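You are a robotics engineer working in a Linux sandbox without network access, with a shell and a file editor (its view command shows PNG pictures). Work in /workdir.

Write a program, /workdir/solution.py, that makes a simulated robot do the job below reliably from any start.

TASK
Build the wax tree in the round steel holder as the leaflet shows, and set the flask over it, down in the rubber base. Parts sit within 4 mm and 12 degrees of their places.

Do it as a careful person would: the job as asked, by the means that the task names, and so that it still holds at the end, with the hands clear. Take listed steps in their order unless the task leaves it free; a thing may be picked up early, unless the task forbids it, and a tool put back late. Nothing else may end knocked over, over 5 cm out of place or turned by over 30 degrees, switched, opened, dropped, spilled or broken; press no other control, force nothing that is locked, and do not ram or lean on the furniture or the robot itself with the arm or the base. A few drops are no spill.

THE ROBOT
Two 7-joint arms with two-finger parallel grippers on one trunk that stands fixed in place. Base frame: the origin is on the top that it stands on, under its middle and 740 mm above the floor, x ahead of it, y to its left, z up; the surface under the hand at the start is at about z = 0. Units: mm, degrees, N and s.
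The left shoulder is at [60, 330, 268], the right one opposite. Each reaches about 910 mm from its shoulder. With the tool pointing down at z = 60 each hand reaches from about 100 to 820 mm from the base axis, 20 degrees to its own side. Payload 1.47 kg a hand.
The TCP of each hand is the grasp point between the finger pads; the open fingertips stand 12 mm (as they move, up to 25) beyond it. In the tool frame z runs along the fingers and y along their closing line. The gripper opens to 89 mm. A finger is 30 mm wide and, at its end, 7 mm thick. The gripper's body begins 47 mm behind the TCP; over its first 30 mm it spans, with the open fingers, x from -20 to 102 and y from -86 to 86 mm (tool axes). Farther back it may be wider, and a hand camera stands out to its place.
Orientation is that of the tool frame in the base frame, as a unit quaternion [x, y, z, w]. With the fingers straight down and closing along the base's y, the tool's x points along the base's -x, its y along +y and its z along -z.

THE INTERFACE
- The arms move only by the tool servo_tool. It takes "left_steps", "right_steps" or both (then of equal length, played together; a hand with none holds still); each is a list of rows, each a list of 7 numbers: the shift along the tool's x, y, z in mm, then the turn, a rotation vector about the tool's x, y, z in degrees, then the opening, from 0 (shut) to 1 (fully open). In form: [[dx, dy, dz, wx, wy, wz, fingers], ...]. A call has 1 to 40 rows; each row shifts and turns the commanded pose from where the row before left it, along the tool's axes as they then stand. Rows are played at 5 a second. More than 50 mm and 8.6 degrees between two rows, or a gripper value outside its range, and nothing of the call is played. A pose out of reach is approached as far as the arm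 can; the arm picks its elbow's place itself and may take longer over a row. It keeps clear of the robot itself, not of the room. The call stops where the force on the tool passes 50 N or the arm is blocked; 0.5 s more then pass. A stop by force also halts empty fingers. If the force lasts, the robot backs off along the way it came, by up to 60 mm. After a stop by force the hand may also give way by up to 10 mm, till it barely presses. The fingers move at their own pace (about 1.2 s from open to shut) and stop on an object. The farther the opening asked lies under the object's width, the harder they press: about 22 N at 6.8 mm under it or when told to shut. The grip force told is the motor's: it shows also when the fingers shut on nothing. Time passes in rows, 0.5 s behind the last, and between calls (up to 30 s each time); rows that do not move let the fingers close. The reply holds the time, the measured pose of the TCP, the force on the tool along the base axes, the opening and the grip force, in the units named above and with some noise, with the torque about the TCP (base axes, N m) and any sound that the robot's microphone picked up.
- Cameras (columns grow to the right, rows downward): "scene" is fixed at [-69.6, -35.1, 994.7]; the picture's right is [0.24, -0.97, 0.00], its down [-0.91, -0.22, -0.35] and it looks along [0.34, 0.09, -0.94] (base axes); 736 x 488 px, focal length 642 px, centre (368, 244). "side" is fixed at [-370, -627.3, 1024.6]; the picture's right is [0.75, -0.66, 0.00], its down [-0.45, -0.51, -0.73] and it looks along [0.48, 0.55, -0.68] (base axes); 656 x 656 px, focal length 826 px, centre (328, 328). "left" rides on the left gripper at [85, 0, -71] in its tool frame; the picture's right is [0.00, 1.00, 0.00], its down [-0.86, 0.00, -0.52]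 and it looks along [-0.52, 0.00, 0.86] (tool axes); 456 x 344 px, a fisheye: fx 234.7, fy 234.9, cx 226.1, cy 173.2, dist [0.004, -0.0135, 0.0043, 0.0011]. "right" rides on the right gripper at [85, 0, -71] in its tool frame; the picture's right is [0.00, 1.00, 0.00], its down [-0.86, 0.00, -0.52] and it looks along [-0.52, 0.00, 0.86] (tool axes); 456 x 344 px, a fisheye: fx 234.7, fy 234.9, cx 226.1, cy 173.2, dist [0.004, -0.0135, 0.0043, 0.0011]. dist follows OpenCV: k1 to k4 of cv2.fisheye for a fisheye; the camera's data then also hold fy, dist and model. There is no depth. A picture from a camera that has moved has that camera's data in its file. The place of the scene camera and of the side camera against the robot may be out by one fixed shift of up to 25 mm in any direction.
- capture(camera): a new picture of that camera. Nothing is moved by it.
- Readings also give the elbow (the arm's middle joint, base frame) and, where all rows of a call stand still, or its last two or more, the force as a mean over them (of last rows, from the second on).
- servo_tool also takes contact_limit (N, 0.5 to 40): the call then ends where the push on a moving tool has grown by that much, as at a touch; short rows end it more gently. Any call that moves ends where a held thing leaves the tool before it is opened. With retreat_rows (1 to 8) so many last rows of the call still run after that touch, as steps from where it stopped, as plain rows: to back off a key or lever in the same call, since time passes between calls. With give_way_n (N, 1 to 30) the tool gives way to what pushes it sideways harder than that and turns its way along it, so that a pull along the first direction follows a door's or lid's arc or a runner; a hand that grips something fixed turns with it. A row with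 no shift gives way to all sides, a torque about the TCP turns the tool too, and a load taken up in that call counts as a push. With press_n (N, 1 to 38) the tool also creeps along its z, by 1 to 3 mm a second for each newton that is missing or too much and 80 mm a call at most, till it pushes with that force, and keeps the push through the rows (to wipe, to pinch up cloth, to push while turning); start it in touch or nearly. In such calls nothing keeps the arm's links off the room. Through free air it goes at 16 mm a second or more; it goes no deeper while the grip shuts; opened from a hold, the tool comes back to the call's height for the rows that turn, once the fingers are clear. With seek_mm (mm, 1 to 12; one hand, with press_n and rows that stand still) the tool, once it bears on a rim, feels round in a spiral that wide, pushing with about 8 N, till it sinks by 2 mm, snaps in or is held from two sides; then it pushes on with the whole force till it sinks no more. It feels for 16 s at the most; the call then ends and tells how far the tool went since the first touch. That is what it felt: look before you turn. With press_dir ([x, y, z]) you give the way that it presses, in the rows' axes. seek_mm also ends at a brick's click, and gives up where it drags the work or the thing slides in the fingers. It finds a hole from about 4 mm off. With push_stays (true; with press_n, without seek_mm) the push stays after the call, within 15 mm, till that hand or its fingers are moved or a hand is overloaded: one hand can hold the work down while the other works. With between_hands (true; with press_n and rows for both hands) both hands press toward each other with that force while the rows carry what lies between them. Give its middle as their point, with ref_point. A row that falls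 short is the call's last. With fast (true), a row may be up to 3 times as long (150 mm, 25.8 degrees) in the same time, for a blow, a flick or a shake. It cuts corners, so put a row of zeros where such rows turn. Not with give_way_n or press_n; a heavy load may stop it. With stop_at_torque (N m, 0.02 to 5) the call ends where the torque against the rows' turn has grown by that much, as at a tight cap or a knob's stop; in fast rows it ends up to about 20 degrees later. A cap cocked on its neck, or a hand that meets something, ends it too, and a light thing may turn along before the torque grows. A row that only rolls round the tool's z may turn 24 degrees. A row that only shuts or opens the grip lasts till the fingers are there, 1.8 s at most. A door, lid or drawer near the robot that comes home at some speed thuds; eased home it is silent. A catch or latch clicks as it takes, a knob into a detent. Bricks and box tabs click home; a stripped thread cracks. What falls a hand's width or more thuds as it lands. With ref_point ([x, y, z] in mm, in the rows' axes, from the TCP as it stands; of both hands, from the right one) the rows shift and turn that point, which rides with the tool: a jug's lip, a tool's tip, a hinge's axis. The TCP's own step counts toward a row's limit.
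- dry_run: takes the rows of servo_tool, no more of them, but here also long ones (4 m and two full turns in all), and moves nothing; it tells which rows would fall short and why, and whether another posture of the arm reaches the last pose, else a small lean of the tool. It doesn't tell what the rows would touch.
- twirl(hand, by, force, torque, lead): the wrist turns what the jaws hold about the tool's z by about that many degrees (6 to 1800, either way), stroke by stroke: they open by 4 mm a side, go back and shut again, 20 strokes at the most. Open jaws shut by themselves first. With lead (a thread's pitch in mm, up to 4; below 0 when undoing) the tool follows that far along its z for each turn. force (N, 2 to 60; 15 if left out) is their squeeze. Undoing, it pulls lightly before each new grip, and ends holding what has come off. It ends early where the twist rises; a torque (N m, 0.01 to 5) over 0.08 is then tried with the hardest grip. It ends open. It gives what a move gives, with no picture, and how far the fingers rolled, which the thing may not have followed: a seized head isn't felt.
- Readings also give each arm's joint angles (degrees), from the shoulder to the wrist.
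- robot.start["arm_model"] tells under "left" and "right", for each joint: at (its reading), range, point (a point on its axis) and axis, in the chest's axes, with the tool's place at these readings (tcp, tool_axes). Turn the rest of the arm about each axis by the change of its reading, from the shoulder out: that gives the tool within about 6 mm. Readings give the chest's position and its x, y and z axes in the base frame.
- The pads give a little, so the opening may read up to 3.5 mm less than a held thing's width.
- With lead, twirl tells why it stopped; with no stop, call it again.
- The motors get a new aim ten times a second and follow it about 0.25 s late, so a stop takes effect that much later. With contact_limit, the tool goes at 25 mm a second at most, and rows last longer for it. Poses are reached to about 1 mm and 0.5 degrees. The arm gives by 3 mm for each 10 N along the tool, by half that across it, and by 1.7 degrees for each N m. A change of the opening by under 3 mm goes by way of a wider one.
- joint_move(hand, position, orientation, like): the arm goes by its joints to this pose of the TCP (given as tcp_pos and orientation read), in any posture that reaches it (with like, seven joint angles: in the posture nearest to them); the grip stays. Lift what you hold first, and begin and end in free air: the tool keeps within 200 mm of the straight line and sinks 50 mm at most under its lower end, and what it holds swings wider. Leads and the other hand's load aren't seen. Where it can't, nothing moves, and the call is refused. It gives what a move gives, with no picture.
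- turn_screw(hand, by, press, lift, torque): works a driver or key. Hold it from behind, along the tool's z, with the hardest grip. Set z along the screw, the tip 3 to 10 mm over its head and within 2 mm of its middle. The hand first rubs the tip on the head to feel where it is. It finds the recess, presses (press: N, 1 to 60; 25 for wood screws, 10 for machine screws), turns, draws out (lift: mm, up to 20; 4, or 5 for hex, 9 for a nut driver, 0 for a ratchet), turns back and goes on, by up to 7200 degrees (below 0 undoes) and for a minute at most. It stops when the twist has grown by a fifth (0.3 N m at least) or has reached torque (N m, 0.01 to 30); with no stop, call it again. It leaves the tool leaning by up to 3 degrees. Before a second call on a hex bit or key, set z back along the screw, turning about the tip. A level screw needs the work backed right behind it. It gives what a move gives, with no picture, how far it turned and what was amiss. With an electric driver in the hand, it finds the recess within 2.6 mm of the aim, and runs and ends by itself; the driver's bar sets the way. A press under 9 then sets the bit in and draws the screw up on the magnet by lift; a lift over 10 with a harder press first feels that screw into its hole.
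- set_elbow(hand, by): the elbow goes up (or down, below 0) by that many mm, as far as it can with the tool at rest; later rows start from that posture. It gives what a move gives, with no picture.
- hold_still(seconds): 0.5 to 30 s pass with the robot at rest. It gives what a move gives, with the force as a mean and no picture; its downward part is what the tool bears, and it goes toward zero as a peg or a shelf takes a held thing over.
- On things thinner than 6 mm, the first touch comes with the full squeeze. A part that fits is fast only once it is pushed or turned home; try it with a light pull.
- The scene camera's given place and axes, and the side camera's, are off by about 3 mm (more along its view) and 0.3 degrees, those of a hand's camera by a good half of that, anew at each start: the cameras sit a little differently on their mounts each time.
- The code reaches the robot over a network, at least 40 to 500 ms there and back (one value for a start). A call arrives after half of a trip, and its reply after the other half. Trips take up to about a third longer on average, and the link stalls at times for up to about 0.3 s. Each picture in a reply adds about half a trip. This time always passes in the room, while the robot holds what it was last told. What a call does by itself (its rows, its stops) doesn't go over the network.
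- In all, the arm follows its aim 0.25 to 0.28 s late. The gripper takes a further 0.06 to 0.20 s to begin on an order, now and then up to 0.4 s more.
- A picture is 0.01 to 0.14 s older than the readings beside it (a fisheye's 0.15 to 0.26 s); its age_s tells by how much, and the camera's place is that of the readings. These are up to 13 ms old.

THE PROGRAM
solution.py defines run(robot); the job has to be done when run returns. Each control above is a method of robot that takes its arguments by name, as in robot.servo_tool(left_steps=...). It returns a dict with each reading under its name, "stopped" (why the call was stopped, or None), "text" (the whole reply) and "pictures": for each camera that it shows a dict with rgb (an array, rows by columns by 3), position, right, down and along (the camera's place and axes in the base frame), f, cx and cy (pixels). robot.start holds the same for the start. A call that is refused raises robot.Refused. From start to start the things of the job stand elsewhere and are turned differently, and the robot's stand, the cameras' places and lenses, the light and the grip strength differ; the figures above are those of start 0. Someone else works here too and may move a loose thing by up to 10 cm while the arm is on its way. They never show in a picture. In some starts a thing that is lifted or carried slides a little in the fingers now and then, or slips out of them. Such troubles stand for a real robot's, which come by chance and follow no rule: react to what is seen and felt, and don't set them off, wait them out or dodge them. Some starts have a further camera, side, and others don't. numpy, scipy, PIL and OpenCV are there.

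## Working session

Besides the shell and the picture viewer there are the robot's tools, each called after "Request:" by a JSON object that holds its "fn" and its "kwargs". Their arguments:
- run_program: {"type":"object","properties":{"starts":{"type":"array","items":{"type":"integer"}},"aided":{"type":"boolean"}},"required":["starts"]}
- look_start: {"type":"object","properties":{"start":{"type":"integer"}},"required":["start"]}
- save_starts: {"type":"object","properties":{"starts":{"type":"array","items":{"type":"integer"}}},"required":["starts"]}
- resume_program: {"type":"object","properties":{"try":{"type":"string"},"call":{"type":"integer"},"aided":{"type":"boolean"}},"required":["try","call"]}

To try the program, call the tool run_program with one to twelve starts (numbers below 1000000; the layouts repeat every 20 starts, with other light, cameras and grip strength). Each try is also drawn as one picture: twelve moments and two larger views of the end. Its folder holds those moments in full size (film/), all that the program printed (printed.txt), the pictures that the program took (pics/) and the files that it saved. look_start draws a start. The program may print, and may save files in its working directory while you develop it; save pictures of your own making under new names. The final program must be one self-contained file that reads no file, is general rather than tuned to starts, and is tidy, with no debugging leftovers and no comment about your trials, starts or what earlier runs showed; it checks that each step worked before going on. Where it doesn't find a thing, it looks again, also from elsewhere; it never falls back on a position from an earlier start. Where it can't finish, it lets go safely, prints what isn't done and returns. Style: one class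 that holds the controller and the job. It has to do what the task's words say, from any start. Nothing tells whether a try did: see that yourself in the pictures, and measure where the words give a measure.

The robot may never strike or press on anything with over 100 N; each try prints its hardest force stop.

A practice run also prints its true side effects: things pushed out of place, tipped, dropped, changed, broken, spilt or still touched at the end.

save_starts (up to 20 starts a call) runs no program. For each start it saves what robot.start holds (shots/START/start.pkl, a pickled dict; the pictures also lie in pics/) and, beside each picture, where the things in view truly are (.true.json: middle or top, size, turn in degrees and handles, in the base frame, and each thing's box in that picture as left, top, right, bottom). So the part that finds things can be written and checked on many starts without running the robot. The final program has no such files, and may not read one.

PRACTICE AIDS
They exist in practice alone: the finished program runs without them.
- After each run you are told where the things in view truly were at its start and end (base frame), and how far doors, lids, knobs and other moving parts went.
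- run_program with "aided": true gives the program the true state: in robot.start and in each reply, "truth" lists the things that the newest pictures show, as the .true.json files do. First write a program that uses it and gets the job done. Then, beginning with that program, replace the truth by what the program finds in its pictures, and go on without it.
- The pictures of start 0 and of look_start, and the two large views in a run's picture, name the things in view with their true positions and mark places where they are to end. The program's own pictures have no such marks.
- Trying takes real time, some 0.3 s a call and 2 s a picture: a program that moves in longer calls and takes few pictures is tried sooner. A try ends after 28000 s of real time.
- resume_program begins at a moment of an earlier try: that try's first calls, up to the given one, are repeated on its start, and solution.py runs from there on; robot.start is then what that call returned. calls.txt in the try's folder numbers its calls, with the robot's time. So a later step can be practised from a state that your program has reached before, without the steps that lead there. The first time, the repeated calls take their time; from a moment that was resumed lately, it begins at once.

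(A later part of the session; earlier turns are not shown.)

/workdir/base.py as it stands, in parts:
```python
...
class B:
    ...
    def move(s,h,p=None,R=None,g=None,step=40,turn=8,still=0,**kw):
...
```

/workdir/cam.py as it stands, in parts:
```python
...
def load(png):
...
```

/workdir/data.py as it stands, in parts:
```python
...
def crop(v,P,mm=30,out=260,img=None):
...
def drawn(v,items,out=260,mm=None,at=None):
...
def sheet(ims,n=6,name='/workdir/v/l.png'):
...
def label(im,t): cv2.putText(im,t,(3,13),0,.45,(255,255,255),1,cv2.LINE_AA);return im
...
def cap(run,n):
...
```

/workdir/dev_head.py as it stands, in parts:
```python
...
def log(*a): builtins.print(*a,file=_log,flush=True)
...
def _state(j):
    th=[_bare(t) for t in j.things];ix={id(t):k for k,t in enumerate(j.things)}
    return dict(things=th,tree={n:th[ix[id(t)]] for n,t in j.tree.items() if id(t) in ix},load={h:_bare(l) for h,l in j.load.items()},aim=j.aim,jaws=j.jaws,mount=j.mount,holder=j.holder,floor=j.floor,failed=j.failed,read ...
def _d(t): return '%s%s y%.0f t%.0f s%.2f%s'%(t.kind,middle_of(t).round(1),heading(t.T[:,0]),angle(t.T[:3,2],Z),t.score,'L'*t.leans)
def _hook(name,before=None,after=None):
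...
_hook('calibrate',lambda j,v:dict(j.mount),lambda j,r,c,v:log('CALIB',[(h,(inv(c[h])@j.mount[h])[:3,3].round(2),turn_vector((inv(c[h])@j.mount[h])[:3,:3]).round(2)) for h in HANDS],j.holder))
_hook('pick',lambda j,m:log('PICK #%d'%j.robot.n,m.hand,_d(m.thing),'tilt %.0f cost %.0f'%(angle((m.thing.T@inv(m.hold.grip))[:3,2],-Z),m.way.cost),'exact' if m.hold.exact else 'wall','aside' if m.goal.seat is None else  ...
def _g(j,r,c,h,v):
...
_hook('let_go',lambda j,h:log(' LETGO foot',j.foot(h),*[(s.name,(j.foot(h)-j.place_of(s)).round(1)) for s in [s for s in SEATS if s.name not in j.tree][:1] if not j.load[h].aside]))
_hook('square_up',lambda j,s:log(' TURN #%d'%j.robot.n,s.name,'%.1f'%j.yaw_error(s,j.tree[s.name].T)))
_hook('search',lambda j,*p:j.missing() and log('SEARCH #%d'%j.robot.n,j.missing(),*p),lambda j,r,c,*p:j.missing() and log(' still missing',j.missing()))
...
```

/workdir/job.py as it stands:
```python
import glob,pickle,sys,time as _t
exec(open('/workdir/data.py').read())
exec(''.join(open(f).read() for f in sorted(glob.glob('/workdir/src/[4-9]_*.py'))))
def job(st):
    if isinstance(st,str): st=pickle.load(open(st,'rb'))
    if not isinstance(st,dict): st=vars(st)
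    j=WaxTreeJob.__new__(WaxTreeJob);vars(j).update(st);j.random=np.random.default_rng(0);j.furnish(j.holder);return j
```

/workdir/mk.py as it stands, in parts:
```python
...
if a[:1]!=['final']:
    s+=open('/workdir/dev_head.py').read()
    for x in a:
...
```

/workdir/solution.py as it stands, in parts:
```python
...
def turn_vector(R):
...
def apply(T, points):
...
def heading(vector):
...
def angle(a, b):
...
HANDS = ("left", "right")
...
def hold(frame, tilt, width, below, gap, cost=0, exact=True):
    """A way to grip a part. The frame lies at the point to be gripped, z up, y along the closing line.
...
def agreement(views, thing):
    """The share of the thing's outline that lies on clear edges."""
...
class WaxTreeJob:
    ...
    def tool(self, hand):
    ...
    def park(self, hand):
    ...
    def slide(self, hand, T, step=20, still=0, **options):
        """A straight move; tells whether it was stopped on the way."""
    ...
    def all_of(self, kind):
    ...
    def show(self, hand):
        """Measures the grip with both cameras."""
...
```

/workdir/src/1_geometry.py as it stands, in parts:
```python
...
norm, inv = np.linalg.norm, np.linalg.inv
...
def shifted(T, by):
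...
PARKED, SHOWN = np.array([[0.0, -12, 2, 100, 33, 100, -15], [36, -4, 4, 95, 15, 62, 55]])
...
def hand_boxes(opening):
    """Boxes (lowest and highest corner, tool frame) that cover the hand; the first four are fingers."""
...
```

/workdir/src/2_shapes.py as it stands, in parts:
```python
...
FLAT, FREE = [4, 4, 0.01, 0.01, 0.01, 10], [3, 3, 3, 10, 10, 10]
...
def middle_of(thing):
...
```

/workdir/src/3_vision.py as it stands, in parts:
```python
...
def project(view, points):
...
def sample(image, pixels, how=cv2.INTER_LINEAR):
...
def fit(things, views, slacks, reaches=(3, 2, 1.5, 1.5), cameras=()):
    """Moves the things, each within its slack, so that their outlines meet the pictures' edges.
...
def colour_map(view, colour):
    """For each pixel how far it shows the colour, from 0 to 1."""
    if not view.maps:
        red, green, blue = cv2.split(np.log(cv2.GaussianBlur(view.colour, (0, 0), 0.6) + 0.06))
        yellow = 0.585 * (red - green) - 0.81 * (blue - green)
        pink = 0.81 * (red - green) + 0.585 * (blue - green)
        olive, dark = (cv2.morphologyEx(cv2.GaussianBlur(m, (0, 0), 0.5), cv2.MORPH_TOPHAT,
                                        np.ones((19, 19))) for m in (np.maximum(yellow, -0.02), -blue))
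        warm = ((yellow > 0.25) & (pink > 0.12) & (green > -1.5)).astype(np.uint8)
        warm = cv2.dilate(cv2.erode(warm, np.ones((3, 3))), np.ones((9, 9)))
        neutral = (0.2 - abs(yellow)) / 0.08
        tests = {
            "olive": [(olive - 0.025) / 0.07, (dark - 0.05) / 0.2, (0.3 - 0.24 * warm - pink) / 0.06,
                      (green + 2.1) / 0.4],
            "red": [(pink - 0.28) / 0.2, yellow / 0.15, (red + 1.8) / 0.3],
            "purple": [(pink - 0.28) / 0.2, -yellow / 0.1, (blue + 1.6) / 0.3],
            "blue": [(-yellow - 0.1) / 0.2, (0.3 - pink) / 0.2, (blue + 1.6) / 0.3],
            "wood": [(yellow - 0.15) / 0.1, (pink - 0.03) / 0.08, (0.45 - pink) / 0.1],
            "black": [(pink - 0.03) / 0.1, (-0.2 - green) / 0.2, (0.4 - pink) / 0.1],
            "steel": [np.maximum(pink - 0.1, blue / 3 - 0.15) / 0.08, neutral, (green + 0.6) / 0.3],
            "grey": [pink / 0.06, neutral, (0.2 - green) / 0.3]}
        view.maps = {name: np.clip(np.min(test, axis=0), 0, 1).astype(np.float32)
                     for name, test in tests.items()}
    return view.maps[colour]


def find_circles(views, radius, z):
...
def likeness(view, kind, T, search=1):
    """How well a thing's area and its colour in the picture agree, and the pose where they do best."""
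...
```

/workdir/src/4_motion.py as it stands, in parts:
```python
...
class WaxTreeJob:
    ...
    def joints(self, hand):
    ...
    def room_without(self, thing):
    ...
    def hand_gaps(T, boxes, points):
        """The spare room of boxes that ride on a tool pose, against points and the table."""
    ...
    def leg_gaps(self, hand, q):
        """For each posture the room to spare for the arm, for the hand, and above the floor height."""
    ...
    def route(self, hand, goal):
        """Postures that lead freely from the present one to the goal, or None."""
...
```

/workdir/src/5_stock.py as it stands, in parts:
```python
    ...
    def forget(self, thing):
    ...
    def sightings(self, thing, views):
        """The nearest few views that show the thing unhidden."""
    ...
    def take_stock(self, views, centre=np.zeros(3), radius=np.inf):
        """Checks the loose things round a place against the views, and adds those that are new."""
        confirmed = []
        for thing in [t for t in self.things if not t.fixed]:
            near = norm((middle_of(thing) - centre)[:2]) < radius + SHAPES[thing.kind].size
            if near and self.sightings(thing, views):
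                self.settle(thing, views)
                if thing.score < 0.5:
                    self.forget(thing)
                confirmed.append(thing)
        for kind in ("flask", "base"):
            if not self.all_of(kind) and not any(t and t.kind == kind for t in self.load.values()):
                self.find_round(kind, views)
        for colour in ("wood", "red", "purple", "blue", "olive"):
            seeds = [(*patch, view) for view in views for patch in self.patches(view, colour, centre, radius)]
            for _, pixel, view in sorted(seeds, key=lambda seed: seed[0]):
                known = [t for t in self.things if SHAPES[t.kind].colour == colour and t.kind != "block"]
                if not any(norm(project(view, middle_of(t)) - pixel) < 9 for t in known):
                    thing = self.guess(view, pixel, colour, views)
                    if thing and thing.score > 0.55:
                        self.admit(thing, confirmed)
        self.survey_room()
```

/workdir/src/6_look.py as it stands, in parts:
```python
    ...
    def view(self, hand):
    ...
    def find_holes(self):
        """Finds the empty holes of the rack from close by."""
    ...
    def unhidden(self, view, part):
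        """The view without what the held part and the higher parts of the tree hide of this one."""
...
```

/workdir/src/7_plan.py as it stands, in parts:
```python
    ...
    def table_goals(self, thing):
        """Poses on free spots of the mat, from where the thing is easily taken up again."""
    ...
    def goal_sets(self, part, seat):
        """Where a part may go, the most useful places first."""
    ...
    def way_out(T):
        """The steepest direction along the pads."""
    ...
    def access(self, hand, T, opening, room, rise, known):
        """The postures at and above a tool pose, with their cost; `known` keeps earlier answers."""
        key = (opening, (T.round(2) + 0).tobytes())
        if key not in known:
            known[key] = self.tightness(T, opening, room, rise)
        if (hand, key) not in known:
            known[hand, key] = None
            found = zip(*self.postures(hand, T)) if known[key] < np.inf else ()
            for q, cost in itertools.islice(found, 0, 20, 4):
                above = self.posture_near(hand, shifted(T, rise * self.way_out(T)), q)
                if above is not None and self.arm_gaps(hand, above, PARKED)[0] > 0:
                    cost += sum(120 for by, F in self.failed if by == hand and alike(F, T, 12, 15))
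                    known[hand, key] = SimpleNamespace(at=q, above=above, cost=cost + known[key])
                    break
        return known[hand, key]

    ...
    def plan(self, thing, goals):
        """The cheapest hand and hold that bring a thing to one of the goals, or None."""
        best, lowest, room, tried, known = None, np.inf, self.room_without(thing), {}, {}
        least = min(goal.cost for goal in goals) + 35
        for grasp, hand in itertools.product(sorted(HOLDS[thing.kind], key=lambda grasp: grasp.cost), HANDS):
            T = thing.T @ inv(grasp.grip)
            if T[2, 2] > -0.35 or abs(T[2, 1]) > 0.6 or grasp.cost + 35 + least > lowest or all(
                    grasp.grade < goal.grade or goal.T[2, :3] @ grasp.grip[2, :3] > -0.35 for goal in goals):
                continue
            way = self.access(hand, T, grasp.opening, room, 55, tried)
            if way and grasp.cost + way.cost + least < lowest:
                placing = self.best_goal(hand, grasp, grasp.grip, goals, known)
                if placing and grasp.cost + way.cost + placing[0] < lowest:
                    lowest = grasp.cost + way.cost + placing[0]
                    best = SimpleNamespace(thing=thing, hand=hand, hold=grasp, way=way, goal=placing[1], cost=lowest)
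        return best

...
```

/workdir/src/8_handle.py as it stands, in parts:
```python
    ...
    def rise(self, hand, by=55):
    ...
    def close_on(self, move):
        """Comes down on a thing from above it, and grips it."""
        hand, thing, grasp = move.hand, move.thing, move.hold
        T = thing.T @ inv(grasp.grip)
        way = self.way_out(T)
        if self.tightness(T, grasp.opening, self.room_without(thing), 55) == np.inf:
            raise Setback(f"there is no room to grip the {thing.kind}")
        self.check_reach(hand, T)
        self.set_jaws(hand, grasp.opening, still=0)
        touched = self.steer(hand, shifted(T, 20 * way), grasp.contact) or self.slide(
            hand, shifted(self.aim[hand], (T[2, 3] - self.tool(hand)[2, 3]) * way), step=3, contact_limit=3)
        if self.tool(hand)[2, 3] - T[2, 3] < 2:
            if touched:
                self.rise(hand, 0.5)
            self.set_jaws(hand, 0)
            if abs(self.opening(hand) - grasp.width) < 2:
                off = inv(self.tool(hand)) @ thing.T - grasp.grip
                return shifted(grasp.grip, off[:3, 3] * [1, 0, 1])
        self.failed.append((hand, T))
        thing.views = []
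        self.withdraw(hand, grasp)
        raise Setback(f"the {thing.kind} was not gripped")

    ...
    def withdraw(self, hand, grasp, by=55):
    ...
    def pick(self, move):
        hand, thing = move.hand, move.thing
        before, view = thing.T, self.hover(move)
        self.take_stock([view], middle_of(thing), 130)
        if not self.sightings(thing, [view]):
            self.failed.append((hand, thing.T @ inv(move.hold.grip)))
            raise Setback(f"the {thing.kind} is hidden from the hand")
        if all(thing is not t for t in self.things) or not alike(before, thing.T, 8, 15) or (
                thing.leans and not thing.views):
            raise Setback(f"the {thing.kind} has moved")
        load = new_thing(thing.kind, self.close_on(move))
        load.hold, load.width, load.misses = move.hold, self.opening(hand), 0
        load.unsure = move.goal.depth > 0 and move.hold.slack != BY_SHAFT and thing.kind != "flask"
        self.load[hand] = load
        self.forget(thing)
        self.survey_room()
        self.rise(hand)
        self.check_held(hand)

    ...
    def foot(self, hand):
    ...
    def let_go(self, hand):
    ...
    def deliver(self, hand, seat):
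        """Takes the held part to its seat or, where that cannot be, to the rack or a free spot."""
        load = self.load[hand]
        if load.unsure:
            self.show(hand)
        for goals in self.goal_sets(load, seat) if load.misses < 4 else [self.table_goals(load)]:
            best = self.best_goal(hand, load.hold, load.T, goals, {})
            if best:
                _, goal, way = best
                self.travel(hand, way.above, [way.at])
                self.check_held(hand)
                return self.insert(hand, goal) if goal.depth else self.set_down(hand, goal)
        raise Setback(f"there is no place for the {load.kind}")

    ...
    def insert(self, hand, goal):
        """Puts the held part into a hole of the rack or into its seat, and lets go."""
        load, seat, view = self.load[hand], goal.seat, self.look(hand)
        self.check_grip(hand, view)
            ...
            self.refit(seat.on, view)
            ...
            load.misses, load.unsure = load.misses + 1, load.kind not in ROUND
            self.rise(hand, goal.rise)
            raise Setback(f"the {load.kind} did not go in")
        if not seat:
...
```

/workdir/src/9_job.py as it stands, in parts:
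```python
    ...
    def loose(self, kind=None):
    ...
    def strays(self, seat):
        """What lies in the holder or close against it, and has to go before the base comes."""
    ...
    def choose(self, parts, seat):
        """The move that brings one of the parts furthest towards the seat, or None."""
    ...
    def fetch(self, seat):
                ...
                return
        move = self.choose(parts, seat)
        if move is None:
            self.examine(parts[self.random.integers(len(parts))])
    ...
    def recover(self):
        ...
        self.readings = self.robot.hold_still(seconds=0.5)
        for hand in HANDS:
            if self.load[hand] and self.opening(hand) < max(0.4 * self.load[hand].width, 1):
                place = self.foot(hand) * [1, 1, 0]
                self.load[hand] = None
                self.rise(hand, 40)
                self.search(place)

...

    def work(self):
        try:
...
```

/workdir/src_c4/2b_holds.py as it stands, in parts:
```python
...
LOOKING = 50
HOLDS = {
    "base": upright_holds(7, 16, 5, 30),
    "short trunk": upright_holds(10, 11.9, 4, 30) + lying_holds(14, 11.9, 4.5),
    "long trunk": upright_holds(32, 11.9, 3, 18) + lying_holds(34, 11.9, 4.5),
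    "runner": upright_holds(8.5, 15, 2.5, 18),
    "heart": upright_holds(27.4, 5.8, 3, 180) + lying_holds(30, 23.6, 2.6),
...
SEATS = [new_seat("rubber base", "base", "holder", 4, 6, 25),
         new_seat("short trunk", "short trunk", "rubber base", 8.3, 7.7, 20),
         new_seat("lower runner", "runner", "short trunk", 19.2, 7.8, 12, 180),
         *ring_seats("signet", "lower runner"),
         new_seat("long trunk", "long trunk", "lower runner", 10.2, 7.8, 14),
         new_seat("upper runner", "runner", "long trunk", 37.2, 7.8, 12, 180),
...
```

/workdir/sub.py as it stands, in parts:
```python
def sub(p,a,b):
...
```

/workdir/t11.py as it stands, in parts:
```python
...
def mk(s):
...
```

View /workdir/v/l.png

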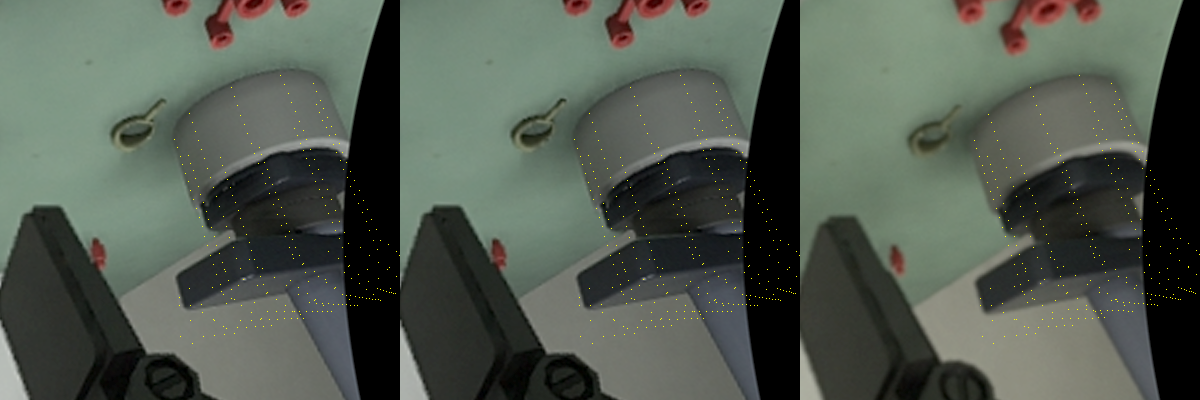

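```bash
cd /workdir; cat > t19.py <<'EOF'
exec(open('t11.py').read().split("if __name__")[0])
j=mk(5);t=min(j.loose('signet'),key=lambda t:norm(middle_of(t)[:2]-(74,21)));room=j.room_without(t);R=[]
for g in HOLDS['signet']:
    T=t.T@inv(g.grip)
    if T[2,2]<-.35 and abs(T[2,1])<.6 and j.hand_gaps(T,hand_boxes(g.opening),room)[4:].min()>11.2:
        w=j.way_out(T);print(g.cost,w)
        for u in (0,15,35,55): print(u,j.hand_gaps(shifted(T,u*w),hand_boxes(g.opening if u<55 else LOOKING),room).round())
EOF
OMP_NUM_THREADS=1 python t19.py
```

```text
136 [-0.01 -0.09  1.  ]
0 [ 7. 18.  5. 15. 29. 42. 26. 35. 27. 18. 18. 43. 20.]
15 [22. 33. 14. 22. 36. 46. 36. 43. 33. 31. 31. 50. 28.]
35 [18. 26. 13. 22. 22. 38. 21. 31. 32. 48. 41. 61. 41.]
55 [21. 29.  2.  9. 30. 49. 16. 31. 33. 66. 55. 71. 59.]
136 [-0.05 -0.04  1.  ]
0 [ 5. 16.  4. 14. 25. 32. 23. 23. 17. 20. 13. 31. 11.]
15 [20. 31. 19. 20. 40. 45. 26. 23.  8. 33. 26. 36. 17.]
35 [24. 33. 16. 19. 26. 43. 11. 11.  4. 36. 53. 42. 34.]
55 [27. 35. -1.  2. 39. 58. -8.  3.  7. 46. 66. 50. 47.]
```

```bash
cd /workdir; cat > ed.py <<'EOF'
from sub import sub
sub('7_plan.py','key = (opening, (T.round(2) + 0).tobytes())','key = (opening, rise, (T.round(2) + 0).tobytes())')
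sub('7_plan.py','SimpleNamespace(at=q, above=above, cost=cost + known[key])','SimpleNamespace(at=q, above=above, rise=rise, cost=cost + known[key] + 80 * (rise < 55))')
sub('7_plan.py','''            way = self.access(hand, T, grasp.opening, room, 55, tried)
''','''            way = self.access(hand, T, grasp.opening, room, 55, tried)
            if not way and grasp.grade == ROUGH:
                way = self.access(hand, T, grasp.opening, room, 35, tried)
''')
sub('8_handle.py','self.room_without(thing), 55) == np.inf','self.room_without(thing), move.way.rise) == np.inf')
sub('8_handle.py','''        self.withdraw(hand, grasp)
''','''        self.withdraw(hand, grasp, move.way.rise)
''')
sub('8_handle.py','''        self.rise(hand)
        self.check_held''','''        self.rise(hand, move.way.rise)
        self.check_held''')
sub('9_job.py','''        for hand in HANDS:
            with contextlib.suppress(Setback):
                self.park(hand)
''','''        for hand in HANDS:
            self.empty(hand)
        for hand in HANDS:
            with contextlib.suppress(Setback):
                self.park(hand)
''')
sub('9_job.py','''    def work(self):''','''    def empty(self, hand):
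        """Puts down what the hand still holds: on a free spot, or else where it is."""
        for _ in range(3):
            with contextlib.suppress(Setback):
                if self.load[hand]:
                    self.deliver(hand, None)
        if self.load[hand]:
            self.slide(hand, shifted(self.aim[hand], -self.foot(hand)[2] * Z), step=10, contact_limit=2)
            self.let_go(hand)

    def work(self):''')
sub('8_handle.py','''        if load.unsure:
            self.show(hand)
        for goals in self.goal_sets(load, seat) if load.misses < 4 else [self.table_goals(load)]:''','''        hopeful = seat and load.misses < 4
        if hopeful and load.unsure:
            self.show(hand)
        for goals in self.goal_sets(load, seat) if hopeful else [self.table_goals(load)]:''')
s=open('dev_head.py').read()
i=s.index("_hook('pick'");k=s.index("_hook('square_up'")
s=s[:i]+'''_hook('pick',lambda j,m:log('PICK #%d'%j.robot.n,m.hand,_d(m.thing),'tilt %.0f cost %.0f'%(angle((m.thing.T@inv(m.hold.grip))[:3,2],-Z),m.way.cost),'hold',m.hold.cost,'seat' if m.goal.seat else 'rack' if m.goal.depth else 'aside'),lambda j,r,c,m:log(' got w %.1f (%.1f)'%(j.load[m.hand].width,m.hold.width),_d(m.thing)))
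def _g(j,r,c,h,v):
    l=j.load[h];log(' GAUGE #%d'%j.robot.n,len(v),l.kind,'agree %.2f'%l.score,'dfoot',(r-l.T)[:3,3].round(1),'drot',turn_vector(r[:3,:3]@l.T[:3,:3].T).round(1))
_hook('gauge',None,_g)
_hook('check_grip',None,lambda j,r,c,h,v:log(' slid %.2f'%j.slid))
_hook('lean_of',None,lambda j,r,c,n,v:log(' LEAN #%d %.1f'%(j.robot.n,r)))
_hook('find_holes',None,lambda j,r,c:log('HOLES',*[apply(inv(j.all_of('rack')[0].T),h)[:2].round(1) for h in j.holes]))
_hook('refit',lambda j,n,v:j.tree[n].T,lambda j,r,c,n,v:log(' REFIT #%d'%j.robot.n,n,(j.tree[n].T-c)[:2,3].round(1),'yaw %.1f -> %.1f'%(heading(c[:,0]),heading(j.tree[n].T[:,0])),'agree %.2f'%agreement([j.unhidden(v,j.tree[n])],j.tree[n])))
def _i(j,h,g): j._goal=g;log(' INSERT #%d'%j.robot.n,g.seat.name if g.seat else 'rack',h,'yaw %.0f'%heading(g.T[:,0]),'lean %.0f'%angle(j.tool(h)[:3,2],-Z))
_hook('insert',_i)
_hook('set_down',lambda j,h,g:setattr(j,'_goal',g))
_hook('let_go',lambda j,h:log(' LETGO foot',j.foot(h),'off',(j.foot(h)-j._goal.T[:3,3]).round(1)))
'''+s[k:]
s=s.replace("floor=j.floor,","floor=j.floor,holes=j.holes,")
open('dev_head.py','w').write(s)
EOF
python ed.py; OMP_NUM_THREADS=1 python t18.py | grep "^5 "; python mk.py; python -m pyflakes solution.py 2>/dev/null | head; cat > lg.sh <<'EOF'
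# summary of a run's log: lg.sh RUN [pattern]
grep -E "${2:-^==|SETBACK|CRASH|Error|END|SEARCH|EXAMINE|TURN|-lost|\+new|REFUSED|!dry|missing|HOLES}" /workdir/runs/$1/log.txt | awk '/^==/{h=h" "$2$3; next}{if(h)print "==" h;h="";print substr($0,1,170)}END{if(h)print "==" h}'
EOF
```

```text
5 (74, 21) stem heading -96 [(np.float64(53.0), 'runner'), (np.float64(71.7), 'rack')] []
1850 lines
```

Request:
{"fn": "run_program", "kwargs": {"starts": [14,1,7], "aided": true}}

```text
start 14: the program ran to its end; ended at 804 s after 465 calls; force stops 0; side effects: none; picture: runs/016_start14/film.png
truly, at the start (base frame, mm): rubber sprue base middle [492.0, -322.0, 10.0], turned 8.0 degrees; short wax trunk middle [127.0, -74.0, 14.0], turned -51.0 degrees; wax runner middle [442.0, -164.0, 9.0], turned 82.0 degrees; green signet pattern middle [210.0, 43.0, 4.0], turned 4.0 degrees; green signet pattern middle [251.0, 7.0, 4.0], turned 133.0 degrees; green signet pattern middle [172.0, -175.0, 4.0], turned 21.0 degrees; green signet pattern middle [459.0, 43.0, 4.0], turned 60.0 degrees; green signet pattern middle [502.0, -104.0, 4.0], turned -109.0 degrees; long wax trunk middle [448.0, 183.0, 23.0], turned -72.0 degrees; wax runner middle [262.0, -254.0, 9.0], turned -170.0 degrees; blue band pattern middle [299.0, 265.0, 25.0], turned 8.0 degrees; blue band pattern middle [305.0, 225.0, 25.0], turned 8.0 degrees; blue band pattern middle [310.0, 186.0, 25.0], turned 8.0 degrees; blue band pattern middle [316.0, 146.0, 25.0], turned 8.0 degrees; blue band pattern middle [322.0, 107.0, 25.0], turned 8.0 degrees; purple heart pattern middle [172.0, 92.0, 18.0], turned 25.0 degrees
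truly, at the end (base frame, mm): rubber sprue base middle [338.0, -70.0, 14.0], turned 8.0 degrees; short wax trunk middle [338.0, -71.0, 26.0], turned -56.0 degrees; wax runner middle [337.0, -68.0, 41.0], turned -162.0 degrees; green signet pattern middle [210.0, 43.0, 4.0], turned 4.0 degrees; green signet pattern middle [281.0, 101.0, 26.0], turned 152.0 degrees; green signet pattern middle [172.0, -175.0, 4.0], turned 21.0 degrees; green signet pattern middle [459.0, 43.0, 4.0], turned 60.0 degrees; green signet pattern middle [187.0, -66.0, 4.0], turned 150.0 degrees; long wax trunk middle [448.0, 183.0, 23.0], turned -72.0 degrees; wax runner middle [262.0, -254.0, 9.0], turned -170.0 degrees; blue band pattern middle [299.0, 265.0, 25.0], turned 8.0 degrees; blue band pattern middle [305.0, 225.0, 25.0], turned 8.0 degrees; blue band pattern middle [310.0, 186.0, 25.0], turned 8.0 degrees; blue band pattern middle [316.0, 146.0, 25.0], turned 8.0 degrees; blue band pattern middle [321.0, 107.0, 25.0], turned 8.0 degrees; purple heart pattern middle [172.0, 92.0, 18.0], turned 25.0 degrees
Stopped: the signet did not go in. Not done: signet 1, signet 2, signet 3, signet 4, signet 5, long trunk, upper runner, band 1, band 2, band 3, band 4, band 5, heart, flask

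start 1: the program ran to its end; ended at 52 s after 36 calls; force stops 0; side effects: none; picture: runs/016_start1/film.png
truly, at the start (base frame, mm): rubber sprue base middle [326.0, -284.0, 10.0], turned -69.0 degrees; short wax trunk middle [239.0, 10.0, 14.0], turned -5.0 degrees; wax runner middle [144.0, -160.0, 9.0], turned -134.0 degrees; green signet pattern middle [368.0, 243.0, 4.0], turned 104.0 degrees; green signet pattern middle [473.0, 197.0, 4.0], turned -148.0 degrees; green signet pattern middle [157.0, 126.0, 4.0], turned 162.0 degrees; green signet pattern middle [447.0, 74.0, 4.0], turned 40.0 degrees; green signet pattern middle [398.0, -142.0, 4.0], turned -26.0 degrees; long wax trunk middle [356.0, -78.0, 27.0], turned -89.0 degrees; wax runner middle [156.0, -23.0, 9.0], turned -105.0 degrees; blue band pattern middle [290.0, 218.0, 25.0], turned -8.0 degrees; blue band pattern middle [284.0, 179.0, 25.0], turned -8.0 degrees; blue band pattern middle [278.0, 139.0, 25.0], turned -8.0 degrees; blue band pattern middle [272.0, 100.0, 25.0], turned -8.0 degrees; blue band pattern middle [266.0, 60.0, 25.0], turned -8.0 degrees; purple heart pattern middle [461.0, -136.0, 18.0], turned 121.0 degrees
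truly, at the end (base frame, mm): rubber sprue base middle [326.0, -284.0, 10.0], turned -69.0 degrees; short wax trunk middle [239.0, 10.0, 14.0], turned -5.0 degrees; wax runner middle [144.0, -160.0, 9.0], turned -134.0 degrees; green signet pattern middle [368.0, 243.0, 4.0], turned 104.0 degrees; green signet pattern middle [473.0, 197.0, 4.0], turned -148.0 degrees; green signet pattern middle [157.0, 126.0, 4.0], turned 162.0 degrees; green signet pattern middle [447.0, 74.0, 4.0], turned 40.0 degrees; green signet pattern middle [398.0, -142.0, 4.0], turned -26.0 degrees; long wax trunk middle [356.0, -78.0, 27.0], turned -89.0 degrees; wax runner middle [156.0, -23.0, 9.0], turned -105.0 degrees; blue band pattern middle [290.0, 218.0, 25.0], turned -8.0 degrees; blue band pattern middle [284.0, 179.0, 25.0], turned -8.0 degrees; blue band pattern middle [278.0, 139.0, 25.0], turned -8.0 degrees; blue band pattern middle [272.0, 100.0, 25.0], turned -8.0 degrees; blue band pattern middle [266.0, 60.0, 25.0], turned -8.0 degrees; purple heart pattern middle [461.0, -136.0, 18.0], turned 121.0 degrees
CRASH

start 7: the program ran to its end; ended at 217 s after 128 calls; force stops 0; side effects: none; picture: runs/016_start7/film.png
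truly, at the start (base frame, mm): rubber sprue base middle [446.0, -255.0, 10.0], turned -86.0 degrees; short wax trunk middle [244.0, -247.0, 14.0], turned 122.0 degrees; wax runner middle [143.0, 70.0, 9.0], turned -87.0 degrees; green signet pattern middle [176.0, 201.0, 4.0], turned -38.0 degrees; green signet pattern middle [477.0, 210.0, 4.0], turned -138.0 degrees; green signet pattern middle [494.0, 88.0, 4.0], turned -139.0 degrees; green signet pattern middle [311.0, -6.0, 8.0], turned 95.0 degrees; green signet pattern middle [427.0, 273.0, 4.0], turned -101.0 degrees; long wax trunk middle [492.0, -24.0, 23.0], turned 175.0 degrees; wax runner middle [128.0, -32.0, 9.0], turned -130.0 degrees; blue band pattern middle [309.0, 252.0, 25.0], turned -6.0 degrees; blue band pattern middle [305.0, 212.0, 25.0], turned -6.0 degrees; blue band pattern middle [301.0, 172.0, 25.0], turned -6.0 degrees; blue band pattern middle [297.0, 132.0, 25.0], turned -6.0 degrees; blue band pattern middle [293.0, 92.0, 25.0], turned -6.0 degrees; purple heart pattern middle [352.0, -6.0, 22.0], turned 28.0 degrees
truly, at the end (base frame, mm): rubber sprue base middle [446.0, -255.0, 10.0], turned -86.0 degrees; short wax trunk middle [244.0, -247.0, 14.0], turned 122.0 degrees; wax runner middle [143.0, 70.0, 9.0], turned -87.0 degrees; green signet pattern middle [176.0, 201.0, 4.0], turned -38.0 degrees; green signet pattern middle [477.0, 210.0, 4.0], turned -138.0 degrees; green signet pattern middle [494.0, 88.0, 4.0], turned -139.0 degrees; green signet pattern middle [311.0, -6.0, 8.0], turned 95.0 degrees; green signet pattern middle [427.0, 273.0, 4.0], turned -101.0 degrees; long wax trunk middle [492.0, -24.0, 23.0], turned 175.0 degrees; wax runner middle [128.0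, -32.0, 9.0], turned -130.0 degrees; blue band pattern middle [309.0, 252.0, 25.0], turned -6.0 degrees; blue band pattern middle [305.0, 212.0, 25.0], turned -6.0 degrees; blue band pattern middle [301.0, 172.0, 25.0], turned -6.0 degrees; blue band pattern middle [297.0, 132.0, 25.0], turned -6.0 degrees; blue band pattern middle [293.0, 92.0, 25.0], turned -6.0 degrees; purple heart pattern middle [219.0, -90.0, 18.0], turned 0.0 degrees
Stopped: no free way for the left arm. Not done: rubber base, short trunk, lower runner, signet 1, signet 2, signet 3, signet 4, signet 5, long trunk, upper runner, band 1, band 2, band 3, band 4, band 5, heart, flask
```

```bash
cd /workdir; tail -12 runs/016_start1/log.txt | cut -c1-150; bash lg.sh 016_start7 | uniq | cut -c1-120| head -12; grep -m3 -A1 PICK runs/016_start7/log.txt | cut -c1-150;  awk '/== signet 1/,0' runs/016_start14/log.txt | grep -v "^   #" | cut -c1-130 | head -50; grep HOLES runs/016_start14/log.txt
```

```text
    self.take_stock(views)
    ~~~~~~~~~~~~~~~^^^^^^^
  File "solution.py", line 1801, in g
    r=f(j,*a,**k)
  File "solution.py", line 1125, in take_stock
    thing = self.guess(view, pixel, colour, views)
  File "solution.py", line 1053, in guess
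    stances = [(0, model.period)] * (kind != "signet" or in_rack)
              ~~~~~~~~~~~~~~~~~~~~^~~~~~~~~~~~~~~~~~~~~~~~~~~~~~~
TypeError: can't multiply sequence by non-int of type 'numpy.bool'

END 51s #36 cpu 10
HOLES [ 19.1 -79.6] [ 19.3 -39.6] [19.4  0.1] [19.3 39.9] [19.5 79.8]
SURVEY missing [] 
== rubberbase
SETBACK #76 rubber base no free way to park the right arm
 -lost #82 signet[317.7  -5.9   8.2] y95 t85 s0.33
SETBACK #82 rubber base the signet has moved
 +new #87 signet[318.   -5.7   8.2] y95 t85 s0.89
 -lost #107 signet[317.6  -5.9   8.2] y94 t85 s0.27
SETBACK #107 rubber base the signet has moved
SETBACK #108 rubber base no free way for the left arm
SETBACK #109 rubber base no free way for the left arm
SETBACK #110 rubber base no free way for the left arm
PICK #75 left signet[318.   -6.1   8.2] y95 t85 s0.83 tilt 50 cost 45 hold 40 rack
   #76 105s servo l [424.3 176.8 440.4] F [-0.3  0.1 -0.5] w 50.1 L  
--
PICK #77 left signet[318.   -6.1   8.2] y95 t85 s0.83 tilt 50 cost 45 hold 40 rack
   #78 114s joint r [272.2 -87.5 160.9] F [1.3 0.3 0.4] w 89.0 [ 43  -2  15 131 -13  78  32]  
--
PICK #83 left heart[351.8  -5.9  26. ] y28 t0 s0.98 tilt 0 cost 21 hold 0 aside
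   #84 127s joint l [328.8   2.5 188.6] F [ 0.4 -0.4 -0.9] w 50.1 [  13   12   33  110    7   81 -119]  
== signet 1 #155 244s
PICK #155 left signet[255.4  10.7   4.2] y133 t85 s0.96 tilt 40 cost 59 hold 30 rack
 got w 22.8 (23.2) signet[256.3  12.5   4.2] y134 t85 s0.91
 GAUGE #169 2 signet agree 0.69 dfoot [-0.1  0.9  0.2] drot [-3.2  1.1  0.1]
 INSERT #171 rack left yaw 150 lean 46
 GAUGE #173 1 signet agree 0.76 dfoot [-0.8  0.   0.9] drot [ 1.  -0.4  0.9]
 slid 0.17
 LETGO foot [281.3 101.2   6.2] off [-0.6 -0.4 -0.1]
PICK #181 left signet[282.5 100.2  33.3] y149 t0 s0.74 tilt 0 cost 17 hold 0 seat
 -lost #184 signet[283.3 100.9  33.3] y148 t0 s0.03
SETBACK #184 signet 1 the signet has moved
PICK #185 left signet[ 494.  -102.2    4.2] y-109 t85 s0.95 tilt 40 cost 36 hold 30 rack
 got w 22.7 (23.2) signet[ 495.2 -101.1    4.2] y-109 t85 s0.91
 GAUGE #202 2 signet agree 0.68 dfoot [-0.1 -0.1  0.5] drot [-2.1  1.1 -1.6]
 INSERT #204 rack left yaw 150 lean 46
 GAUGE #206 1 signet agree 0.79 dfoot [-0.3 -0.   0.3] drot [1.8 0.3 1.3]
 slid 0.10
SETBACK #211 signet 1 the signet did not go in
 GAUGE #216 2 signet agree 0.69 dfoot [ 0.3 -0.  -0. ] drot [-0.3  0.3 -0.3]
 LETGO foot [176.4 -83.1   1.8] off [-0.1  0.2 -0. ]
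PICK #226 left signet[189.8 -59.9   4.2] y151 t85 s0.93 tilt 40 cost 21 hold 30 rack
 got w 22.9 (23.2) signet[189.6 -59.7   4.2] y151 t85 s0.90
 GAUGE #242 2 signet agree 0.69 dfoot [ 0.5 -0.   0.3] drot [-2.1  0.8 -1.5]
 INSERT #244 rack left yaw 150 lean 46
 GAUGE #246 1 signet agree 0.79 dfoot [-0.6  0.   0.6] drot [1.3 0.1 1.1]
 slid 0.13
SETBACK #251 signet 1 the signet did not go in
 GAUGE #256 2 signet agree 0.70 dfoot [ 0.3  0.  -0. ] drot [0.2 0.3 0.3]
 INSERT #258 rack left yaw 150 lean 46
 GAUGE #260 1 signet agree 0.76 dfoot [-0.8  0.   0.8] drot [ 1.3 -0.   1.2]
 slid 0.16
SETBACK #265 signet 1 the signet did not go in
 GAUGE #270 2 signet agree 0.68 dfoot [0.3 0.  0.1] drot [-0.6  0.3 -0.4]
   !REFUSED joint_move it found no way there; nothing moved
 INSERT #273 rack left yaw 150 lean 47
 GAUGE #275 1 signet agree 0.79 dfoot [-0.7 -0.   0.8] drot [ 2.3 -0.5  1.6]
 slid 0.17
SETBACK #280 signet 1 the signet did not go in
 GAUGE #285 2 signet agree 0.69 dfoot [ 0.2 -0.   0. ] drot [0.  0.1 0. ]
 INSERT #287 rack left yaw 150 lean 47
 GAUGE #289 1 signet agree 0.75 dfoot [-0.4 -0.   0.5] drot [ 2.1 -0.   1.4]
 slid 0.18
SETBACK #294 signet 1 the signet did not go in
   !REFUSED joint_move it found no way there; nothing moved
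   !REFUSED joint_move it found no way there; nothing moved
 LETGO foot [177.  -83.3   1. ] off [ 0.4 -0.  -0.8]
PICK #308 left signet[190.7 -59.9   4.2] y151 t85 s0.92 tilt 40 cost 21 hold 30 rack
 got w 22.8 (23.2) signet[190.4 -59.9   4.2] y151 t85 s0.89
SETBACK #317 signet 1 no free way for the left arm
SETBACK #318 signet 1 no free way for the left arm
HOLES [-19.  -78.9] [-19.1 -39.5] [-19.3   0.3] [-19.5  39.7] [-19.6  79.4]
```

```bash
cd /workdir; sed -i 's/\* (kind != "signet" or in_rack)/* bool(kind != "signet" or in_rack)/' src/5_stock.py; cat > t16.py <<'EOF'
exec(open('job.py').read())
ims=[];m=[]
for run,n in (('016_start14',181),('016_start14',184),('016_start14',206),('016_start7',82),('016_start7',107)):
    v=cap(run,n);P={'016_start14':[282.5,100.2,33],'016_start7':[318,-6,8]}[run]
    t=[t for t in v.state.things if t.kind=='signet' and norm(middle_of(t)-P)<10]
    t=t[0] if t else last;last=t
    fit([t],[v],[FLAT],(4,2.5,1.5))
    im=drawn(v,[('signet',t.T)],mm=32,out=250);ims.append(label(im,'%d l%.2f a%.2f'%(n,likeness(v,'signet',t.T)[0],agreement([v],t))))
    m.append(crop(v,middle_of(t),32,250,img=np.repeat((colour_map(v,'olive')*255).astype(np.uint8)[...,None],3,2))[0])
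    px=project(v,apply(t.T,[[0,0,39],[10.5,0,27],[-10.5,0,27],[0,0,12],[18,0,27],[-18,0,27]]));c=sample(v.colour,px[None])[0];r,g,b=np.log(c.T+.06)
    print(n,'yel',(0.585*(r-g)-.81*(b-g)).round(2),'pink',(.81*(r-g)+.585*(b-g)).round(2),'g',g.round(2))
sheet(ims+m,5)
EOF
python t16.py
```

```text
181 yel [0.24 0.54 0.56 0.36 0.39 0.21] pink [ 0.   -0.01 -0.06  0.    0.21  0.  ] g [-0.06 -0.57 -0.78 -0.8   0.35 -1.06]
184 yel [0.23 0.23 0.27 0.24 0.   0.34] pink [ 0.02  0.02 -0.01  0.03  0.02  0.22] g [-0.13 -0.18 -0.52 -0.29 -0.27  0.08]
206 yel [0.25 0.66 0.41 0.53 0.39 0.15] pink [ 0.   -0.05 -0.02 -0.02  0.22  0.06] g [-0.36 -0.93 -0.54 -1.14  0.29 -0.71]
82 yel [ 0.1   0.01 -0.01  0.11  0.04  0.05] pink [0.1  0.14 0.07 0.1  0.23 0.23] g [-0.23  0.03 -0.39 -0.01  0.75  0.75]
107 yel [0.11 0.05 0.01 0.1  0.05 0.06] pink [0.09 0.14 0.07 0.12 0.23 0.23] g [-0.14  0.08 -0.37 -0.02  0.77  0.77]
```

View /workdir/v/l.png

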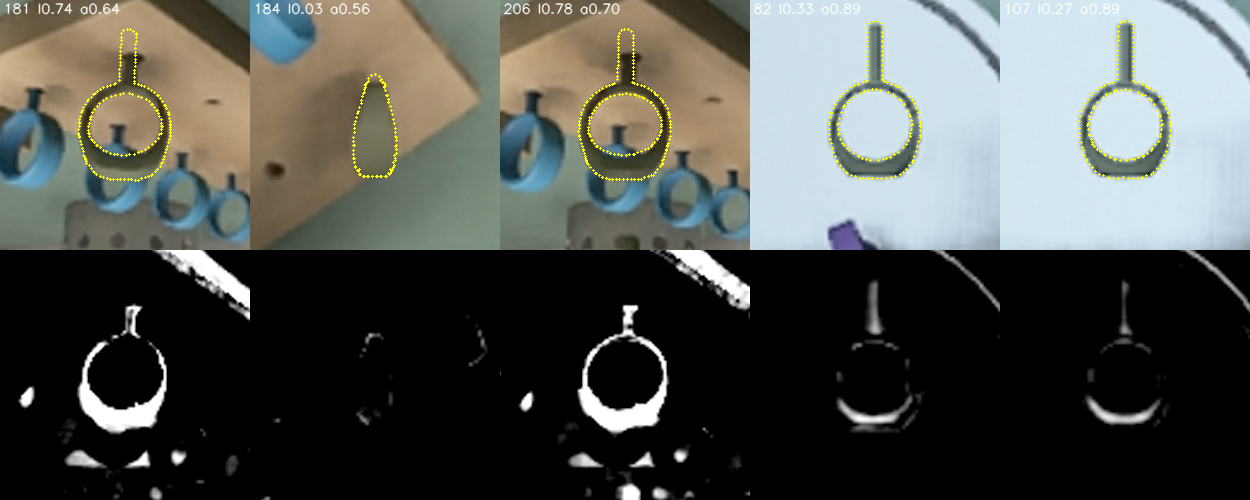

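```bash
cd /workdir; cat > ed.py <<'EOF'
from sub import sub
sub('3_vision.py','''                     for name, test in tests.items()}
''','''                     for name, test in tests.items()}
        lit = np.min([(yellow - 0.13) / 0.06, (0.09 - pink) / 0.04, (green + 0.6) / 0.2], axis=0)
        view.maps["olive"] = np.maximum(view.maps["olive"], np.minimum(lit, 1))
''')
sub('5_stock.py','''                if thing.score < 0.5:
                    self.forget(thing)''','''                if thing.score < 0.5 and agreement(self.sightings(thing, views), thing) < 0.42:
                    self.forget(thing)
                thing.score = max(thing.score, 0.6)''')
sub('8_handle.py','''            self.rise(hand, goal.rise)
''','''            self.holes = [hole for hole in self.holes if norm((hole - goal.T[:3, 3])[:2]) > 5]
            self.rise(hand, goal.rise)
''')
sub('9_job.py','''        move = self.choose(parts, seat)
''','''        if not self.holes and seat.radius:
            self.find_holes()
        move = self.choose(parts, seat)
''')
EOF
python ed.py; cat > t20.py <<'EOF'
exec(open('job.py').read())
for f,what in (('runs/016_start7/state0075.pkl','park'),('runs/016_start7/state0108.pkl','pick'),('runs/016_start14/state0317.pkl','show')):
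    j=job(f);print(f,[j.joints(h).round() for h in HANDS],[j.tool(h)[:3,3].round() for h in HANDS],j.floor)
    for h in HANDS: print(h,'gaps here',j.leg_gaps(h,j.joints(h)[None]).T.round(),'parked',j.leg_gaps(h,PARKED[None]).T.round())
    if what=='park': h,goal='right',PARKED
    elif what=='show': h,goal='left',SHOWN
    else:
        m=j.choose(j.strays(SEATS[0]),SEATS[0]);h,goal=m.hand,m.way.above
    print(h,goal.round(),'goal gaps',j.leg_gaps(h,goal[None]).T.round());print(j.leg_gaps(h,np.linspace(j.joints(h),goal,16)).round().astype(int))
    r=[]
    for k in range(4): t0=_t.time();w=j.route(h,goal);r.append((w and len(w),round(_t.time()-t0,1)))
    print(r)
EOF
OMP_NUM_THREADS=1 python t20.py; OMP_NUM_THREADS=1 timeout 400 python t7.py 2>&1 | cut -c1-200 | tail -22
```

```text
runs/016_start7/state0075.pkl [array([  2., -12.,   0., 100.,  33., 100., -15.]), array([58., 28.,  8., 92.,  2., 68., 35.])] [array([424., 177., 440.]), array([284., 182., 144.])] 60
left gaps here [[ 17.  79. 342.]] parked [[ 17.  79. 341.]]
right gaps here [[17. 79. 69.]] parked [[167.  79. 341.]]
right [  0. -12.   2. 100.  33. 100. -15.] goal gaps [[167.  79. 341.]]
[[ 17 -26 -56 -47 -17  17  56  68  86 109 135 162 167 167 167 167]
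 [ 79  79  79  79  79  79  79  79  79  79  79  79  79  79  79  79]
 [ 69  89 108 127 146 165 183 201 219 237 255 273 290 308 325 341]]
[(None, 3.7), (2, 1.8), (3, 3.2), (2, 2.7)]
runs/016_start7/state0108.pkl [array([  10.,   37.,   30.,  103.,   16.,   82., -142.]), array([  1., -12.,   1., 100.,  33., 100., -15.])] [array([327.,  -5.,  88.]), array([ 425., -177.,  440.])] 60
left gaps here [[101.  42.   2.]] parked [[ 71.  79. 343.]]
right gaps here [[134.  79. 341.]] parked [[133.  79. 341.]]Traceback (most recent call last):
  File "/workdir/t20.py", line 8, in <module>
    m=j.choose(j.strays(SEATS[0]),SEATS[0]);h,goal=m.hand,m.way.above
                                                   ^^^^^^
AttributeError: 'NoneType' object has no attribute 'hand'
```

```bash
cd /workdir; sed -i 's/j.choose(j.strays(SEATS\[0\]),SEATS\[0\])/j.choose(j.loose("base"),SEATS[0])/; s/(.runs\/016_start7\/state0075.pkl.,.park.),//' t20.py; OMP_NUM_THREADS=1 python t20.py; head -c 1200 t7.py; grep -A3 "SETBACK #107" runs/016_start7/log.txt | cut -c1-150
```

```text
runs/016_start7/state0108.pkl [array([  10.,   37.,   30.,  103.,   16.,   82., -142.]), array([  1., -12.,   1., 100.,  33., 100., -15.])] [array([327.,  -5.,  88.]), array([ 425., -177.,  440.])] 60
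left gaps here [[101.  42.   2.]] parked [[ 71.  79. 343.]]
right gaps here [[134.  79. 341.]] parked [[133.  79. 341.]]
left [  57.   58.   -0.   51.    0.   70. -122.] goal gaps [[ 6. 45.  5.]]
[[101 101 102 101  90  79  68  57  46  36  27  20  16  15   8   6]
 [ 42  36  30  25  20  16   8  11  10  11   2  -3   3  27  35  45]
 [  2  -4 -10 -15 -20 -24 -27 -29 -30 -29 -28 -24 -19 -13  -5   5]]
[(None, 1.3), (None, 2.2), (None, 1.7), (None, 2.1)]
runs/016_start14/state0317.pkl [array([-35.,  39.,  85., 158.,  -5.,   5., -69.]), array([ -1., -12.,   3., 100.,  33., 100., -15.])] [array([193., -55.,  85.]), array([ 424., -177.,  440.])] 60
left gaps here [[ -2.  15. -25.]] parked [[ 21.  79. 336.]]
right gaps here [[115.  79. 343.]] parked [[116.  79. 343.]]
left [36. -4.  4. 95. 15. 62. 55.] goal gaps [[ 19.  79. 351.]]
[[ -2  13  27  41  53  64  73  80  86  78  72  65  31   8  13  19]
 [ 15  -4 -17 -24 -32 -27 -25 -17  22  79  79  79  79  79  79  79]
 [-25 -44 -57 -64 -63 -56 -41 -19   9  44  85 131 182 236 293 351]]
[(2, 3.0), (4, 7.8), (None, 5.8), (None, 5.4)]
exec(open('/workdir/data.py').read())
exec(''.join(open(f).read() for f in sorted(glob.glob('/workdir/src/[45]_*.py'))))
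for s in map(int,sys.argv[1:]):
    V,TT=load_views(s);V=V[:5]+V[11:16];t0=_t.time()
    j=WaxTreeJob.__new__(WaxTreeJob);j.things=[];j.load={'left':None,'right':None};j.furnish(None);j.holder=np.array([287.,-20,0])
    j.find_round('holder',V[:2]);H=j.things[0];H.fixed=True;j.holder=H.T[:3,3];j.things.append(new_thing('block',pose(p=j.holder+[55.2,164.8,0]),True))
    j.take_stock(V);t1=_t.time()-t0
    th,_=pickle.load(open('v/fit%d.pkl'%s,'rb'));out=[];used=set()
    for t in th:
        c=min(j.all_of(t.kind),key=lambda u:norm(middle_of(u)-middle_of(t)),default=None)
        if c is None or norm(middle_of(c)-middle_of(t))>10: out.append('MISS %s %s'%(t.kind,middle_of(t).round()));continue
        used.add(id(c));d=norm(middle_of(c)-middle_of(t));a=angle(c.T[:3,2],t.T[:3,2]);y=abs(wrap(heading(c.T[:,0])-heading(t.T[:,0]),SHAPES[t.kind].period or 1e-3))
        if d>5 or a>8 or y>10 or c.score<.68: out.append('%s d%.1f a%.0f y%.0f s%.2f%s'%(t.kind,d,a,y,c.score,'L'*c.leans))
    for c in j.things:
        if id(c) not in used and c.kind!='block': out.append('%sSETBACK #107 rubber base the signet has moved
PICK #108 left base[ 445.3 -256.7   10. ] y2 t0 s0.97 tilt 0 cost 21 hold 0 seat
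SETBACK #108 rubber base no free way for the left arm
PICK #109 left base[ 445.3 -256.7   10. ] y2 t0 s0.97 tilt 0 cost 21 hold 0 seat
```

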